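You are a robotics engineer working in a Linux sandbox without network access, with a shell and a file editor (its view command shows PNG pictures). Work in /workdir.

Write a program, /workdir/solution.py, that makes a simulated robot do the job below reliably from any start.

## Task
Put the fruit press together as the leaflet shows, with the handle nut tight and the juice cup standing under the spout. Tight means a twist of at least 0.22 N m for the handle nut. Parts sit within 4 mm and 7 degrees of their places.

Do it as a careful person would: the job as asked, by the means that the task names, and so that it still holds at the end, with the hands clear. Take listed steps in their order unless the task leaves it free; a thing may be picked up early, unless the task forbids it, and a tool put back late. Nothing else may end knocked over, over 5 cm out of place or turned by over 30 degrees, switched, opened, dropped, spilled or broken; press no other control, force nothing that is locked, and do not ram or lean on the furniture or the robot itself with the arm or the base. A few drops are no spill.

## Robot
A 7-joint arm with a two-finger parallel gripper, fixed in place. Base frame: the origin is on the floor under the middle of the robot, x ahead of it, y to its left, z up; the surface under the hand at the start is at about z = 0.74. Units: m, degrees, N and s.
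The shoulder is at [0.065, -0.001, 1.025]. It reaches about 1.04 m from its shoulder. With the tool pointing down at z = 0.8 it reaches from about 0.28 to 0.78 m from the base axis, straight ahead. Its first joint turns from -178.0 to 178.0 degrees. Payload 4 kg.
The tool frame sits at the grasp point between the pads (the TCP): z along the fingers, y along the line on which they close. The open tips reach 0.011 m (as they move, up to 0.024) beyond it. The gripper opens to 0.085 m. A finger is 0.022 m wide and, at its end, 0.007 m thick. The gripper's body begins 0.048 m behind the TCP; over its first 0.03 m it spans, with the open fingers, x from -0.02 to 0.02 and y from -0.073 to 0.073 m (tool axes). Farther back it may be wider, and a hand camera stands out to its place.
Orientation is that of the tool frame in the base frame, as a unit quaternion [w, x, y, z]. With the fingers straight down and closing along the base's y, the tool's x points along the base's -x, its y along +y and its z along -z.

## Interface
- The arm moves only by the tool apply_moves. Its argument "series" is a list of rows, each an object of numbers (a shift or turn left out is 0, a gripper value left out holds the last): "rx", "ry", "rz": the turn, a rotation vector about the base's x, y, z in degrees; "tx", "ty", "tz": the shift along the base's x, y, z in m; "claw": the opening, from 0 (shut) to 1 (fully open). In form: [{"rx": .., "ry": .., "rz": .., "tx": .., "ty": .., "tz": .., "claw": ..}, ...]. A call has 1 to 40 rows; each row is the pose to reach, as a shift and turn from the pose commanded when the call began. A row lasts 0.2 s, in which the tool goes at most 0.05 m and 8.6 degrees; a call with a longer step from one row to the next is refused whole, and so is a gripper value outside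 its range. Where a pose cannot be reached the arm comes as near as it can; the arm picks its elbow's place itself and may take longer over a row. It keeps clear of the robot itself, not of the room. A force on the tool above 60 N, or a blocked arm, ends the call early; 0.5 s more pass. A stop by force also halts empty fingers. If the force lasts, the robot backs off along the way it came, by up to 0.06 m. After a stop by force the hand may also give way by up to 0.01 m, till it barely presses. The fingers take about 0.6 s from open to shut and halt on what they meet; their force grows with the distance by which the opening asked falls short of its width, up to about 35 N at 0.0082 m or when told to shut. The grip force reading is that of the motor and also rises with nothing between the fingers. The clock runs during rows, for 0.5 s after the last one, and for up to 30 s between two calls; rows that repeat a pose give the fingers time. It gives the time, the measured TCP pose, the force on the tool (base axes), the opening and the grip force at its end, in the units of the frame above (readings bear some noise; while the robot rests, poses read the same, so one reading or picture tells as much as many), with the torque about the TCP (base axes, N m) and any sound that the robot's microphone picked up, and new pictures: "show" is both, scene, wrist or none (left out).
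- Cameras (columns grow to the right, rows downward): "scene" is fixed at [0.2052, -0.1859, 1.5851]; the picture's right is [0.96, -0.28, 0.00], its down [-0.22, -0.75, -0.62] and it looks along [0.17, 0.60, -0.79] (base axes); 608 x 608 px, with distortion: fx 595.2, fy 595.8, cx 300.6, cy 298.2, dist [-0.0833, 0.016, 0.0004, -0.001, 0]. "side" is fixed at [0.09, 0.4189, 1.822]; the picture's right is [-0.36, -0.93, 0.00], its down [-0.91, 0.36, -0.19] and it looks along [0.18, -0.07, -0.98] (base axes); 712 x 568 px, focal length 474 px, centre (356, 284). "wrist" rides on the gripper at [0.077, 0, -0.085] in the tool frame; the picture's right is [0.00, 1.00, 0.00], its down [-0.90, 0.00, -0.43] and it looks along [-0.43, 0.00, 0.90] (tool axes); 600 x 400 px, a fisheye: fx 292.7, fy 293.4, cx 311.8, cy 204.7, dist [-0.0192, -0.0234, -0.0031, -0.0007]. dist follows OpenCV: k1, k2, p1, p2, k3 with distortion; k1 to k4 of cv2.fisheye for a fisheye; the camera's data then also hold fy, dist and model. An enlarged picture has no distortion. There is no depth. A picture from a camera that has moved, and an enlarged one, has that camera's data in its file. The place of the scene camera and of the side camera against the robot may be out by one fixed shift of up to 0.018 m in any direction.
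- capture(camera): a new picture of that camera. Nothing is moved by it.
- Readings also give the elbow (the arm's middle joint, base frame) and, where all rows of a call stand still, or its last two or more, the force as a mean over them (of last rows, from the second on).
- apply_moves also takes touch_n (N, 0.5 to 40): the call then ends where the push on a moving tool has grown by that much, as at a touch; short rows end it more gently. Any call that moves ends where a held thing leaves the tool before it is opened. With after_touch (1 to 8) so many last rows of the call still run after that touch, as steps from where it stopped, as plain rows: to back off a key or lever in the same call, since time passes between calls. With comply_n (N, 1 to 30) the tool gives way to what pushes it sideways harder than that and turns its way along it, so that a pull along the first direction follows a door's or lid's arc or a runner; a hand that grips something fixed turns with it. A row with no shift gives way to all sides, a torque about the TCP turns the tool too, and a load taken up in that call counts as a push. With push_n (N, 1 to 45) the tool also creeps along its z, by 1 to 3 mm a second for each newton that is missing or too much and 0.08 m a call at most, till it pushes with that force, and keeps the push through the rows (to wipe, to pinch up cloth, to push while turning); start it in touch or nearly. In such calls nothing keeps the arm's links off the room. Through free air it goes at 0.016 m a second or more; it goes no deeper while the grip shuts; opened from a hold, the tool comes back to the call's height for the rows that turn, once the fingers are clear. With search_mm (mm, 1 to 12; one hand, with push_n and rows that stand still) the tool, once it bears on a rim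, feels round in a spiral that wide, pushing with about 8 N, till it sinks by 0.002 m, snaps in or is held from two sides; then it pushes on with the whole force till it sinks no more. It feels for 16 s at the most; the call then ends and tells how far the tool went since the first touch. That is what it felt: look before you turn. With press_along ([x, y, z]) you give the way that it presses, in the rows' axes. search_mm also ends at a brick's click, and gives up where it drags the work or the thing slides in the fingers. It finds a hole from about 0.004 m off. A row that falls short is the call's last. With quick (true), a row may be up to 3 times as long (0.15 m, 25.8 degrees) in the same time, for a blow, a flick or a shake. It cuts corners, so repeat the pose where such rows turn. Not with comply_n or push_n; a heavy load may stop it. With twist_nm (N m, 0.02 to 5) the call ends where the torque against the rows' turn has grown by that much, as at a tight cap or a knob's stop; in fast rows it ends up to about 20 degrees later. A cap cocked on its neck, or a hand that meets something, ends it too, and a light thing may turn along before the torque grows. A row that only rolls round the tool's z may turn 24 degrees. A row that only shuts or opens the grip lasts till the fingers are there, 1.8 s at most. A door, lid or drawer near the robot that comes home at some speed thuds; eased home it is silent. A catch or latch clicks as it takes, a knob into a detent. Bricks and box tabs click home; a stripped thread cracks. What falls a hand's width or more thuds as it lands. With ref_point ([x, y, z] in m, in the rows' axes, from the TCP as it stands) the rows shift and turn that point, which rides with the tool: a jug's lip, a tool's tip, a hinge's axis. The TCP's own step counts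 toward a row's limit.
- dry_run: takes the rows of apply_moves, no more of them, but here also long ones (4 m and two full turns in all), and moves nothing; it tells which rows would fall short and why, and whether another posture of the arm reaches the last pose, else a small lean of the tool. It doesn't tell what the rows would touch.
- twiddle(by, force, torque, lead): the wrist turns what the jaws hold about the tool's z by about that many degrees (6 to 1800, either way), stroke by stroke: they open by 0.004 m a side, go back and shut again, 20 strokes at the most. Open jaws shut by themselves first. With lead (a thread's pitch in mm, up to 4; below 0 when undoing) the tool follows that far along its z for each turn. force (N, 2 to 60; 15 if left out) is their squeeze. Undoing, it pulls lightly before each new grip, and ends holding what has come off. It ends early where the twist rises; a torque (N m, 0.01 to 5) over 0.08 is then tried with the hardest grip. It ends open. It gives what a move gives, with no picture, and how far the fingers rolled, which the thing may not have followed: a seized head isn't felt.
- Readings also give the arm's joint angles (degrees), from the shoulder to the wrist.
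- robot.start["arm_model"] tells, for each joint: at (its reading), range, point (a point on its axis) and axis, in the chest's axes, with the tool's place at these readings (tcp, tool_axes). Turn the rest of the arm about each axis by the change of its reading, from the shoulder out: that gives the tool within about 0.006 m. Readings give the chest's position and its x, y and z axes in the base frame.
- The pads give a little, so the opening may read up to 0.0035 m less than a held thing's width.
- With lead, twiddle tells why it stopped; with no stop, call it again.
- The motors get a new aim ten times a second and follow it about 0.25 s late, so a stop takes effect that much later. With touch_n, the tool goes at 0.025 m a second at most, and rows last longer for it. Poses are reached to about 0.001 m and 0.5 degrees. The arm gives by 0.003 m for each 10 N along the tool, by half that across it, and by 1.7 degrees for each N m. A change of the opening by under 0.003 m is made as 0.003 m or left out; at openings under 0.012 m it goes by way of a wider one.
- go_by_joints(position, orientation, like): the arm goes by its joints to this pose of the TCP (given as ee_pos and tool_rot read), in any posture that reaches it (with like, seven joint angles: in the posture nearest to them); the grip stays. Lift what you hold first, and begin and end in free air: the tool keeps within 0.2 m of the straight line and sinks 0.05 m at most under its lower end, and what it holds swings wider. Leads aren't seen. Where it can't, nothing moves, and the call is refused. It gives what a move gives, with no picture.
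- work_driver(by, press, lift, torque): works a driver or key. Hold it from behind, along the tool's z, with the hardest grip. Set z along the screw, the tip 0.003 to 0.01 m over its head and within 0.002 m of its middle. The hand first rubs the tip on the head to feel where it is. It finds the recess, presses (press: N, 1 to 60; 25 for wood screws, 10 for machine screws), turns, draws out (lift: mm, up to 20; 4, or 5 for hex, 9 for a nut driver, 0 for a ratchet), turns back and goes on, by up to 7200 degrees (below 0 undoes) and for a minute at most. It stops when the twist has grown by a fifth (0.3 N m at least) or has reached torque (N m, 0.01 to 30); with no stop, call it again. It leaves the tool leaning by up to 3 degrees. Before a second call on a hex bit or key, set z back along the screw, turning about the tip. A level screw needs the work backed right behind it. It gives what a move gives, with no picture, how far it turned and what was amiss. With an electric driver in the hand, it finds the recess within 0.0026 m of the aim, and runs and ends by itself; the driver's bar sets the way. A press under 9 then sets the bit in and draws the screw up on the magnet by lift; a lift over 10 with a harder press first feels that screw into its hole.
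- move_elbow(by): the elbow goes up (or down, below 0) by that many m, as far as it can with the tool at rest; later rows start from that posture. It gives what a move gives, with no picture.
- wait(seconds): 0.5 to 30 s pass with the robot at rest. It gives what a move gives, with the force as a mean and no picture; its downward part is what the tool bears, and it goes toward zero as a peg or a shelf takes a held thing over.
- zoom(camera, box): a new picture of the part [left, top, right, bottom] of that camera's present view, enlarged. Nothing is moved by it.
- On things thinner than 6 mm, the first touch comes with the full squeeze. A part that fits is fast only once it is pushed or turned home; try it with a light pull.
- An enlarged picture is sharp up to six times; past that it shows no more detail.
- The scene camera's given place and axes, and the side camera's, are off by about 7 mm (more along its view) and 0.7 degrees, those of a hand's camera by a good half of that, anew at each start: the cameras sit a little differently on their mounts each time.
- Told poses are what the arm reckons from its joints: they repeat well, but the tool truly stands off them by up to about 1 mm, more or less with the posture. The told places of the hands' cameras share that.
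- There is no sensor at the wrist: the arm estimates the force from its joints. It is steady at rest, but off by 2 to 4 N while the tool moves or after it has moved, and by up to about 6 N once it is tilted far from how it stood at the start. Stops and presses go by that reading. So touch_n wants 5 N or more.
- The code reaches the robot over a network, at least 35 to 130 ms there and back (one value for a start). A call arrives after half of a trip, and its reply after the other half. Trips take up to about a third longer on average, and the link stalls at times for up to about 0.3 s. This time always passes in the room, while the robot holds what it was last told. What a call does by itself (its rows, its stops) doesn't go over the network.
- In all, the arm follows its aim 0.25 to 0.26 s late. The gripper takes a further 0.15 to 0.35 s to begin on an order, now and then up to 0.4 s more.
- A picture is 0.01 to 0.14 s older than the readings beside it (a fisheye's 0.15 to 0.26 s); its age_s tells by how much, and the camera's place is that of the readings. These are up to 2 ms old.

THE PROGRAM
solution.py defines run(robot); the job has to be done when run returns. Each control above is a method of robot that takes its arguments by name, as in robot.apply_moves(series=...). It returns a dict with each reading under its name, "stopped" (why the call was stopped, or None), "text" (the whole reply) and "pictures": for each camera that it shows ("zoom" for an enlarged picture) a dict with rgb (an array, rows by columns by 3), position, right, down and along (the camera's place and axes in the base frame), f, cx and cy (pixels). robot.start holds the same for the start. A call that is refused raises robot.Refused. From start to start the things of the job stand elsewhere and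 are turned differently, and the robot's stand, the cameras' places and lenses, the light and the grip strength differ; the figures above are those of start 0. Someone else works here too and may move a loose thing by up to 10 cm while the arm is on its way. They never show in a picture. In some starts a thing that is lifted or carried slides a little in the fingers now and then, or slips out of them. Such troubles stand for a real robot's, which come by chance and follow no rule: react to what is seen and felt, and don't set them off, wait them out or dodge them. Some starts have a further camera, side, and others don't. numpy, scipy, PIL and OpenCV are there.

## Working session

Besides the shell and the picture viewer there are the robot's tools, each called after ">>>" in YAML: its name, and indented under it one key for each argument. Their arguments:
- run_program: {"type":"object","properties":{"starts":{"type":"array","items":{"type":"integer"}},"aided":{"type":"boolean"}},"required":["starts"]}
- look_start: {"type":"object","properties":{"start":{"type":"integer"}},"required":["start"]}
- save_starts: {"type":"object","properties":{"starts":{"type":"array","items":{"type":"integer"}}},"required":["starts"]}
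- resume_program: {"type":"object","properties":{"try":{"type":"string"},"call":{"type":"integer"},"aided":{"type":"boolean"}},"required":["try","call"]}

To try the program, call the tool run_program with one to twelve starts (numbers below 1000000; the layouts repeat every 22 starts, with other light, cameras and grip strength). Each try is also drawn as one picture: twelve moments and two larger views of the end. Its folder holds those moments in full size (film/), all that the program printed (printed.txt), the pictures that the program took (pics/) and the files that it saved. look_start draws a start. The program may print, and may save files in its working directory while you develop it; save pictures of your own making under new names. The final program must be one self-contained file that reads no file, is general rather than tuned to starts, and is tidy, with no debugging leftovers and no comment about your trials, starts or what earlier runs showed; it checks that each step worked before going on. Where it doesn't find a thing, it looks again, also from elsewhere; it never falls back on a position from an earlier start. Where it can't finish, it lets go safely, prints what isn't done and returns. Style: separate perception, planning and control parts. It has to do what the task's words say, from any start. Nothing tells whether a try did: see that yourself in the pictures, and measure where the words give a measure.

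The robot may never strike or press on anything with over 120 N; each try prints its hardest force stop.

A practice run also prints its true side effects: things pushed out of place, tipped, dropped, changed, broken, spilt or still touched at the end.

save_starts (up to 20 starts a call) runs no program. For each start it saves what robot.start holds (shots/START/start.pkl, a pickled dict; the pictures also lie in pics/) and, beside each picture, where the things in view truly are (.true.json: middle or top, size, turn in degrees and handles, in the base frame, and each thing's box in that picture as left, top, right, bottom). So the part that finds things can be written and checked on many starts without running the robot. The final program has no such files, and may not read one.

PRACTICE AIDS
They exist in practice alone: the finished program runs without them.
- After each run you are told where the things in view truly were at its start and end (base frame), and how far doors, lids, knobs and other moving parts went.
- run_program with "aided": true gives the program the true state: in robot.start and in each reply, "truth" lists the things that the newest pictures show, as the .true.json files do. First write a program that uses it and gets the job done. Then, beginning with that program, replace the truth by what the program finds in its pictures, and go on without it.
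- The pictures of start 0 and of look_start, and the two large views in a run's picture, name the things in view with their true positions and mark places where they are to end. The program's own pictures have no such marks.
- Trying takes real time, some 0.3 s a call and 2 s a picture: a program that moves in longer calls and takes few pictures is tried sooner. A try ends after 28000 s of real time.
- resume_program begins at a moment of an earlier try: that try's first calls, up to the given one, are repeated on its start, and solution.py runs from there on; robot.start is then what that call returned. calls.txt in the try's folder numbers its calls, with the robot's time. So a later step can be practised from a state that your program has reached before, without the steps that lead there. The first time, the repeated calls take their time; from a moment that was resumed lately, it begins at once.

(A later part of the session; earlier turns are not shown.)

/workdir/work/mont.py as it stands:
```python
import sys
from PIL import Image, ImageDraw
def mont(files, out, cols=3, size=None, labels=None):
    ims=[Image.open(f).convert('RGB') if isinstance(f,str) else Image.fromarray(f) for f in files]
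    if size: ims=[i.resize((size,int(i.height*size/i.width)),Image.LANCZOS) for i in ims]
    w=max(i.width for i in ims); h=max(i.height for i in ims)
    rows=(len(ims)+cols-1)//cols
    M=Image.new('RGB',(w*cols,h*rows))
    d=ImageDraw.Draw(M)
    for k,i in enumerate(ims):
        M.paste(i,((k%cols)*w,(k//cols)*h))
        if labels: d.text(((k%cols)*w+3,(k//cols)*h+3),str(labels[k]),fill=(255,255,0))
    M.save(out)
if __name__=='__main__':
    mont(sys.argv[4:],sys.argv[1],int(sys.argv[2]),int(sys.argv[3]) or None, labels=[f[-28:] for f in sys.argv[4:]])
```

```bash
cd /workdir; cat src/g_arm.py src/z_debug.py
```

```text
# ======================================================================================
# Control: the arm, the gripper and the cameras
# ======================================================================================

class Arm:
    """The robot's controls in terms of tool poses."""

    def __init__(self, robot):
        self.robot, self.reach = robot, Reach(robot.start)
        self.aim, self.samples = None, 0        # the pose last commanded, and the readings behind that estimate
        self.take(robot.start)
        self.lens = robot.start["pictures"].get("wrist") or robot.capture(camera="wrist")["pictures"]["wrist"]
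        self.seat = inverse(self.tool) @ camera_pose(self.lens)     # the camera on the hand, as told
        self.mount = np.eye(4)                                      # what it is off by

    def take(self, reading, aim=None):
        """Note a reading, taken after going to the aim. Returns why the call stopped early, if it did."""
        w, x, y, z = reading["tool_rot"]
        self.tool = frame(Rotation.from_quat([x, y, z, w]).as_matrix(), reading["ee_pos"])
        self.gap, self.joints = reading["finger_gap"], np.array(reading["joint angles"])
        stopped = reading.get("stopped")
        # Rows count from the commanded pose, which isn't told. The readings scatter round it.
        if aim is None or stopped or distance(aim, self.tool) > 2.5 * MM or turn_between(aim, self.tool) > 1.2:
            aim, self.samples = self.tool, 0
        self.samples += 1
        self.aim = rigid(blend(aim, self.tool, max(1 / self.samples, 0.12)))
        return stopped

    def follow(self, poses, gap=None, **options):
        """Take the tool through the poses, a row each if they lie close. Returns why it stopped early, if it did."""
        poses = [pose for a, b in zip([self.aim, *poses], poses) for pose in straight(a, b, 46 * MM, 8.2)]
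        while poses:
            rows = []
            while poses and len(rows) < 40 and turn_between(self.aim, poses[0]) < 160.0:
                pose = poses.pop(0)
                values = np.r_[pose[:3, 3] - self.aim[:3, 3], rotation_between(self.aim, pose)]
                rows.append(dict(zip(("tx", "ty", "tz", "rx", "ry", "rz"), map(float, values))))
            if gap is not None:
                rows[0]["claw"] = float(np.clip(gap / OPEN_GAP, 0.0, 1.0))
            stopped = self.take(self.robot.apply_moves(series=rows, **options), pose)
            if stopped:
                return stopped
            poses = straight(self.aim, poses[0], 46 * MM, 8.2) + poses[1:] if poses else []
        return None

    def set_gap(self, gap):
        return self.follow([self.aim] * 2, gap)

    def feel_for_hole(self, force, width):
        """Press down and feel round in a spiral till what is held sinks."""
        self.take(self.robot.apply_moves(series=[{"tz": 0.0}] * 2, push_n=force, search_mm=width / MM,
                                         press_along=[0.0, 0.0, -1.0]))

    def unfold(self, tool):
        """Go to the pose by the joints, into the posture with the elbow up. False if that is refused."""
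        x, y, z, w = map(float, Rotation.from_matrix(tool[:3, :3]).as_quat())
        try:
            self.take(self.robot.go_by_joints(position=tool[:3, 3].tolist(), orientation=[w, x, y, z],
                                              like=self.reach.posture(tool).tolist()))
        except self.robot.Refused:
            return False
        self.take(self.robot.wait(seconds=0.5))
        return True

    def wrist_pixels(self, points):
        """Where the points lie in the wrist camera's fisheye picture."""
        local = moved(inverse(self.tool @ self.seat @ self.mount), points)
        angle = np.arctan2(np.linalg.norm(local[:, :2], axis=1), local[:, 2]).clip(max=1.2)
        angle = angle * np.polyval([*self.lens["dist"][::-1], 1.0], angle ** 2)
        return unit(local[:, :2]) * angle[:, None] * self.lens["f"] + [self.lens["cx"], self.lens["cy"]]

    def look(self, points, border=8 * MM):
        """An enlarged wrist picture of the points and their surroundings."""
        points = np.atleast_2d(points)
        size = np.array(self.lens["rgb"].shape[1::-1])
        pixels = self.wrist_pixels(points).clip(0, size)
        border = border / np.linalg.norm(points.mean(0) - moved(self.tool, self.seat[:3, 3])) * self.lens["f"]
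        half = int(np.clip(np.ptp(pixels, axis=0).max() / 2 + border, 50, 170))
        middle = ((pixels.min(0) + pixels.max(0)) / 2).clip(half, size - half).astype(int)
        box = [*(middle - half).tolist(), *(middle + half).tolist()]
        picture = self.robot.zoom(camera="wrist", box=box)["pictures"]["zoom"]
        self.tool = camera_pose(picture) @ inverse(self.seat)       # finer than the rounded reading
        return View(picture, self.mount, self.tool, self.gap)

    def fixed_views(self):
        """Undistorted pictures from the cameras that stand in the room."""
        for name, picture in self.robot.start["pictures"].items():
            if name != "wrist":
                box = [0, 0, *picture["rgb"].shape[1::-1]]
                yield View(self.robot.zoom(camera=name, box=box)["pictures"]["zoom"])


# ---------------- development only ----------------
import pickle as _pickle, os as _os, sys as _sys, traceback as _tb
RESUME = None
_log = open('log.txt', 'w') if __name__ != 'S' else None
_state = dict(a=None, n=0, views={})
def _p(*a):
    A = _state['a']; t = A.arm.reading['time_s'] if A else 0
    print(f"[{t:.0f}|c{_state.get('calls',0)}]", *a, file=_log, flush=True)
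def _d(T): return f"[{T[0,3]*1000:.1f} {T[1,3]*1000:.1f} {T[2,3]*1000:.1f}] y{bearing(T[:3,0]):.1f} t{tilt(T):.1f}"
def _draw(view, shape, pose, blockers, label):
    rec = _state['views'].get(id(view))
    if rec is None or rec[0] is not view:
        _state['n'] += 1
        im = (np.clip(cv2.cvtColor(view.lab, cv2.COLOR_Lab2BGR), 0, 1) * 255).astype('u1')
        rec = (view, im, f"v{_state['n']:03d}", []); _state['views'] = {id(view): rec}
    im = rec[1]
    m = match(shape, pose, view, blockers, 2.0); r = misfit(view, m, pose)
    allowed = max(1.0, 0.3 * MM / view.pixel_size(moved(pose, shape.pivot)))
    for u, w, e in zip(view.project(moved(pose, m[0])), m[3], r):
        cv2.circle(im, (int(u[0] * 8), int(u[1] * 8)), 11, (0, 255, 255) if w > .4 and abs(e) < allowed else (255, 0, 255), -1, cv2.LINE_AA, 3)
    rec[3].append(label); cv2.putText(im, label, (5, 20 * len(rec[3])), 0, .6, (255, 255, 255), 2)
    _os.makedirs('fits', exist_ok=True); cv2.imwrite(f'fits/{rec[2]}.jpg', im)
    return rec[2]
_locate = locate
def locate(shape, guess, views, scatter, blockers=(), tries=3):
    fit = _locate(shape, guess, views, scatter, blockers, tries)
    who = _sys._getframe(1).f_code.co_name
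    if who not in ('detect', '<listcomp>', 'spot_base', 'locate'):
        last = assess(shape, fit.pose, views[-1:], blockers)
        name = _draw(views[-1], shape, fit.pose, blockers, f"{who} {shape.name} {last.support:.2f}")
        d = (moved(fit.pose, shape.pivot) - moved(guess, shape.pivot)) * 1000; r = rotation_between(guess, fit.pose)
        if who == 'refit_held': d = views[-1].tool[:3, :3].T @ d; r = views[-1].tool[:3, :3].T @ r
        _p(f"  {name} {who} {shape.name.split()[-1]} {_d(fit.pose)} s{fit.support:.2f}/{last.support:.2f} n{last.seen:.0f} d{np.round(d,1).tolist()} r{np.round(r,1).tolist()}")
        _os.makedirs('cases', exist_ok=True)
        _pickle.dump(dict(shape=shape.name, guess=guess, scatter=scatter, fit=fit.pose, views=[(getattr(v,'pic',None), v.mount, v.tool, v.gap) for v in views],
                          blockers=[(type(b).__name__, {k:v for k,v in b.__dict__.items() if k!='corners'}) for b in blockers]), open(f'cases/{name}_{who}_{shape.name.split()[-1]}.pkl', 'wb'))
    return fit
_vinit = View.__init__
def _vi(self, picture, *a, **k):
    _vinit(self, picture, *a, **k); self.pic = {k: v for k, v in picture.items() if k != 'rgb'}; self.pic['jpg'] = cv2.imencode('.jpg', np.asarray(picture['rgb']), [1, 93])[1]
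View.__init__ = _vi
class _Robot:
    def __init__(self, robot): self._r = robot
    def __getattr__(self, name):
        f = getattr(self._r, name)
        if name in ('start', 'Refused'): return f
        def call(**kw):
            r = f(**kw); _state['calls'] = _state.get('calls', 0) + 1
            if r.get('stopped') or 'out of reach' in r['text'] or 'sound' in r['text'] or 'heard' in r['text'] or name in ('twiddle', 'go_by_joints'):
                extra = [l for l in r['text'].split('\n') if not l.startswith(('time_s', 'ee_pos', 'tool_rot', 'elbow', 'joints allow', 'chest', 'moment', 'gripper_force'))]
                _p('  !', name, {k: v for k, v in kw.items() if k not in ('series', 'position', 'orientation', 'like')}, ' | '.join(extra)[:420])
            return r
        return call
def _wrap(name, before=None, after=None):
    f = getattr(Assembler, name)
    def g(self, *a, **k):
        if before: before(self, *a, **k)
        try: r = f(self, *a, **k)
        except (Setback, Unfinished) as e:
            if not getattr(e, 'told', 0): e.told = 1; _p('  X', name, e)
            raise
        if after: after(self, r, *a, **k)
        return r
    setattr(Assembler, name, g)
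def _plan(p): return f"L{p.hold.lean} k{p.hold.kind} d{p.drop*1000:.0f} c{p.cost:.1f}{'' if p.step.anchor else ' PARK'}"
def _save(self, step):
    k = len(self.world.mounted); _p(f"STEP {k} {step.shape.name}")
    W = self.world; it = lambda L: [(i.shape.name, i.pose, i.quality) for i in L]
    _pickle.dump(dict(call=_state.get('calls', 0), mount=self.arm.mount, seat=self.arm.seat, lens=self.arm.lens, reach=self.reach.__dict__, table=W.table, base=W.base.pose, mounted=it(W.mounted), loose=it(W.loose), vacated=it(W.vacated),
                      fixtures=[(b.pose, b.half) for b in W.fixtures], area=self.planner.area), open(f'state{k}.pkl', 'wb'))
_wrap('carry_out', before=_save)
_wrap('find_press', after=lambda s, r: _p('mount', np.round(s.arm.mount[:3, 3] * 1000, 1), 'base', _d(s.world.base.pose)))
_wrap('survey', after=lambda s, r: _p('survey', ' '.join(f'{i.shape.name.split()[-1]}{i.quality*100:.0f}' for i in s.world.loose), 'lacking', [x.name for x in s.world.lacking()], len(s.world.fixtures)))
_wrap('approach', after=lambda s, r, *a: _p('  plan', _plan(r), 'tw', r.step.twist, 'q', s.arm.joints.round().astype(int).tolist()))
_wrap('wind', after=lambda s, r, nut, a: _p(f"  wound {a} {r} left {s.travel_left(nut)*1000:.1f} yaw {bearing(nut.pose[:3,0]):.0f} F{s.arm.reading['contact_force']} M{s.arm.reading['moment']} q{s.arm.joints.round().astype(int).tolist()} gap {s.arm.gap*1000:.1f}"))
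_wrap('grip', after=lambda s, r, *a: _p(f"  gripped gap {s.arm.gap*1000:.1f} force {s.arm.reading['gripper_force']} F{s.arm.reading['contact_force']}"))
_wrap('lower', before=lambda s: _p('  place', _plan(s.held), 'q', s.arm.joints.round().astype(int).tolist()), after=lambda s, r: _p(f"  lowered {r} h {s.height_over_seat()*1000:.1f} F{s.arm.reading['contact_force']}"))
for _n in ('place', 'line_up', 'search', 'find_moved_press', 'move', 'set_aside', 'pick', 'tighten', 'withdraw'): _wrap(_n, before=(lambda s, *a, _n=_n, **k: _p('  >', _n)) if _n in ('search', 'find_moved_press', 'set_aside', 'tighten') else None)
def _err(s):
    if not s.held: return ''
    E = inverse(s.seat_pose()) @ s.arm.tool @ inverse(s.held.hold.pose)
    return f"e{np.round(E[:3,3]*1000,1).tolist()} r{np.round(Rotation.from_matrix(E[:3,:3]).as_rotvec(degrees=True),1).tolist()}"
_wrap('feel', before=lambda s, *a, **k: s.held and _p('    pre ', _err(s)), after=lambda s, r, *a, **k: s.held and _p('    post', _err(s), r))
_wrap('look_at_seat', after=lambda s, r, *a: _p('    seen', _err(s)) if a else None)
_init = Assembler.__init__
def _ai(self, robot):
    if RESUME:
        S = _pickle.load(open(RESUME, 'rb')); names = {k.name: k for k in KIT}
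        self.arm = Arm.__new__(Arm); A = self.arm; A.robot = robot; A.reach = Reach.__new__(Reach); A.reach.__dict__.update(S['reach'])
        A.take(robot.wait(seconds=0.5)); A.lens, A.seat, A.mount = S['lens'], S['seat'], S['mount']; self.reach = A.reach; self.held = None
        W = self.world = World(S['base']); W.table = S['table']
        for key in ('mounted', 'loose', 'vacated'): setattr(W, key, [Item(names[n], p, q) for n, p, q in S[key]])
        W.fixtures = [Box(*b) for b in S['fixtures']]; self.planner = Planner(W, self.reach); self.planner.area = S['area']
        self.find_press = self.survey = lambda: None
        _state['calls'] = S['call'] + 1
        self.to_do = leaflet_steps()[len(W.mounted):]
    else: _init(self, robot)
    _state['a'] = self
Assembler.__init__ = _ai
_run = run
def run(robot):
    try: _run(_Robot(robot))
    except Exception: _p(_tb.format_exc()); raise
    _p('END', len(_state['a'].world.mounted))
```

```bash
cd /workdir; ls runs; grep -H "slipped\|isn't where" runs/*/printed.txt | cut -c1-200; cat work/ls_log.py work/t7.py work/dev.py
```

```text
002_start0
003_start2
004_start2
005_start2
006_start2
007_start0
007_start10
007_start14
007_start17
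007_start3
007_start7
008_start3
009_start0
009_start3
009_start7
010_start0
010_start3
010_start7
011_start0
011_start10
011_start3
011_start7
012_start0
013_start0
014_start0
015_start0
016_start0
017_start0
018_start0
019_start23
019_start24
019_start25
019_start27
019_start28
019_start29
019_start31
019_start33
019_start34
019_start35
019_start36
019_start39
020_start35
runs/009_start0/printed.txt:Trying again: the socket ring isn't where it was seen.
runs/019_start24/printed.txt:Trying again: the socket ring slipped out of the hand.
runs/019_start24/printed.txt:Trying again: the stave slipped out of the hand.
runs/019_start25/printed.txt:Trying again: the stave slipped out of the hand.
runs/019_start28/printed.txt:Trying again: the spacer block isn't where it was seen.
runs/019_start28/printed.txt:Trying again: the spacer block isn't where it was seen.
runs/019_start31/printed.txt:Trying again: the pressing plate isn't where it was seen.
runs/019_start33/printed.txt:Trying again: the spacer block slipped out of the hand.
runs/019_start34/printed.txt:Trying again: the washer isn't where it was seen.
runs/019_start35/printed.txt:Trying again: the stave slipped out of the hand.
runs/019_start35/printed.txt:Trying again: the washer isn't where it was seen.
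import sys,pickle,numpy as np
L=pickle.load(open(sys.argv[1]+'/log.pkl','rb'))
for i,e in enumerate(L):
    if e['name']=='go_by_joints': print(i,e['p'].round(3),e['q'].round(0),e['reply']['time_s'],e['reply']['stopped'],e['reply']['contact_force'],[x['tag'] for x in L[i+2:i+3]])
from dev import *
def load(path):
    S=pickle.load(open(path,'rb')); names={k.name:k for k in KIT}
    R=Reach.__new__(Reach); R.__dict__.update(S['reach'])
    W=World(S['base']); W.table=S['table']
    for key in ('mounted','loose','vacated'): setattr(W,key,[Item(names[n],p,q) for n,p,q in S[key]])
    W.fixtures=[Box(*b) for b in S['fixtures']]; P=Planner(W,R); P.area=S['area']
    return W,R,P
if __name__=='__main__':
  for s,out in ((0,0),(3,0),(7,0),(10,0),(7,.05),(7,.1)):
    W,R,P=load(f'../runs/011_start{s}/state18.pkl'); step=leaflet_steps()[18]
    if out: W.move_press(W.base,shift(*(out*compass(R.azimuth(W.base.centre))))@W.base.pose)
    nut=[i for i in W.loose if i.shape is NUT][0]
    t=time.time(); p=P.transfer(nut,step,shift(.3,.3,1.1)@pointing_down(45,0))
    print(s,'r',round(R.radius(W.base.centre),3),p and (p.hold.kind,round(p.cost,2),R.posture(W.base.pose@p.seat@p.hold.pose).round()),round(time.time()-t,1))
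    nut.pose=W.base.pose@p.seat@turn('z',-80); W.loose.remove(nut); W.mounted.append(nut); o=[]
    for k in range(5):
        t=time.time(); q=P.stroke(nut)
        o.append(f"{q.hold.kind[0]}/{q.hold.kind[3]} {q.step.twist:.0f} c{q.cost:.1f} j7 {R.posture(nut.pose@q.hold.pose)[6]:.0f} {time.time()-t:.1f}s"); nut.pose=nut.pose@turn('z',-q.step.twist)
    print('   ',' | '.join(o))
"""loads the source parts into one namespace for offline tests"""
import glob,sys,pickle,time
sys.path.insert(0,'/workdir/work')
import types
S=types.ModuleType('S'); sys.modules['S']=S
exec(compile(''.join(open(f).read() for f in sorted(glob.glob('/workdir/src/[a-y]_*.py'))),'/workdir/work/joined.py','exec'),S.__dict__)
open('/workdir/work/joined.py','w').write(''.join(open(f).read() for f in sorted(glob.glob('/workdir/src/[a-y]_*.py'))))
globals().update({k:v for k,v in S.__dict__.items() if not k.startswith('__')})
from mont import mont
np.set_printoptions(precision=4,suppress=True,linewidth=160)
def rgb_of(view): return (np.clip(cv2.cvtColor(view.lab,cv2.COLOR_Lab2RGB),0,1)*255).astype('u1')
def overlay(view,items,blockers=(),im=None):
    im=rgb_of(view) if im is None else im
    for shape,pose in items:
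        m=match(shape,pose,view,blockers,2.0); r=misfit(view,m,pose)
        for u,w,e in zip(view.project(moved(pose,m[0])),m[3],r):
            cv2.circle(im,(int(u[0]*8),int(u[1]*8)),9,(255,255,0) if w>.4 and abs(e)<1.3 else (255,0,255),-1,cv2.LINE_AA,3)
    return im
def desc(T): return f"[{T[0,3]*1000:.1f} {T[1,3]*1000:.1f} {T[2,3]*1000:.1f}] yaw {bearing(T[:3,0]):.1f} tilt {angle_between(T[:3,2],UP):.1f}"
```

```bash
cd /workdir; grep -H "doesn't sit\|held up\|didn't close\|met something\|isn't clear" runs/019*/printed.txt | cut -c1-160 | sort | uniq -c; cat work/sub.py; ls runs/019_start25 runs/019_start25/film; tail -5 runs/019_start25/calls.txt
```

```text
      6 runs/019_start23/printed.txt:The stave was held up 11 mm above its seat.
      3 runs/019_start23/printed.txt:The stave was held up 12 mm above its seat.
      2 runs/019_start23/printed.txt:The stave was held up 13 mm above its seat.
      1 runs/019_start23/printed.txt:The stave was held up 14 mm above its seat.
      1 runs/019_start25/printed.txt:The stave was held up 12 mm above its seat.
      1 runs/019_start29/printed.txt:The stave was held up 10 mm above its seat.
      3 runs/019_start29/printed.txt:The stave was held up 11 mm above its seat.
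      5 runs/019_start29/printed.txt:The stave was held up 12 mm above its seat.
      1 runs/019_start29/printed.txt:The stave was held up 13 mm above its seat.
      5 runs/019_start34/printed.txt:The stave was held up 12 mm above its seat.
      1 runs/019_start34/printed.txt:Trying again: the fingers didn't close on the washer.
      1 runs/019_start35/printed.txt:The spacer block was held up 52 mm above its seat.
      1 runs/019_start35/printed.txt:The stave was held up 10 mm above its seat.
      8 runs/019_start35/printed.txt:The stave was held up 11 mm above its seat.
      4 runs/019_start35/printed.txt:The stave was held up 12 mm above its seat.
      2 runs/019_start35/printed.txt:Trying again: the fingers didn't close on the washer.
      1 runs/019_start36/printed.txt:The stave was held up 11 mm above its seat.
      4 runs/019_start39/printed.txt:The stave was held up 11 mm above its seat.
def sub(path, old, new, count=1):
    path = '/workdir/src/' + path
    s = open(path).read()
    assert old in s, (path, old)
    open(path, 'w').write(s.replace(old, new, count))
runs/019_start25:
calls.txt
cases
film
film.png
fits
log.txt
pics
printed.txt
solution.py
state0.pkl
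state1.pkl
state10.pkl
state2.pkl
state3.pkl
state4.pkl
state5.pkl
state6.pkl
state7.pkl
state8.pkl
state9.pkl

runs/019_start25/film:
00_0s.png
01_26s.png
02_47s.png
03_75s.png
04_100s.png
05_132s.png
06_165s.png
07_211s.png
08_271s.png
09_339s.png
10_401s.png
11_489s.png
231 482.8 s apply_moves
232 485.1 s apply_moves
233 486.8 s apply_moves
234 486.9 s zoom
235 489.4 s apply_moves
```

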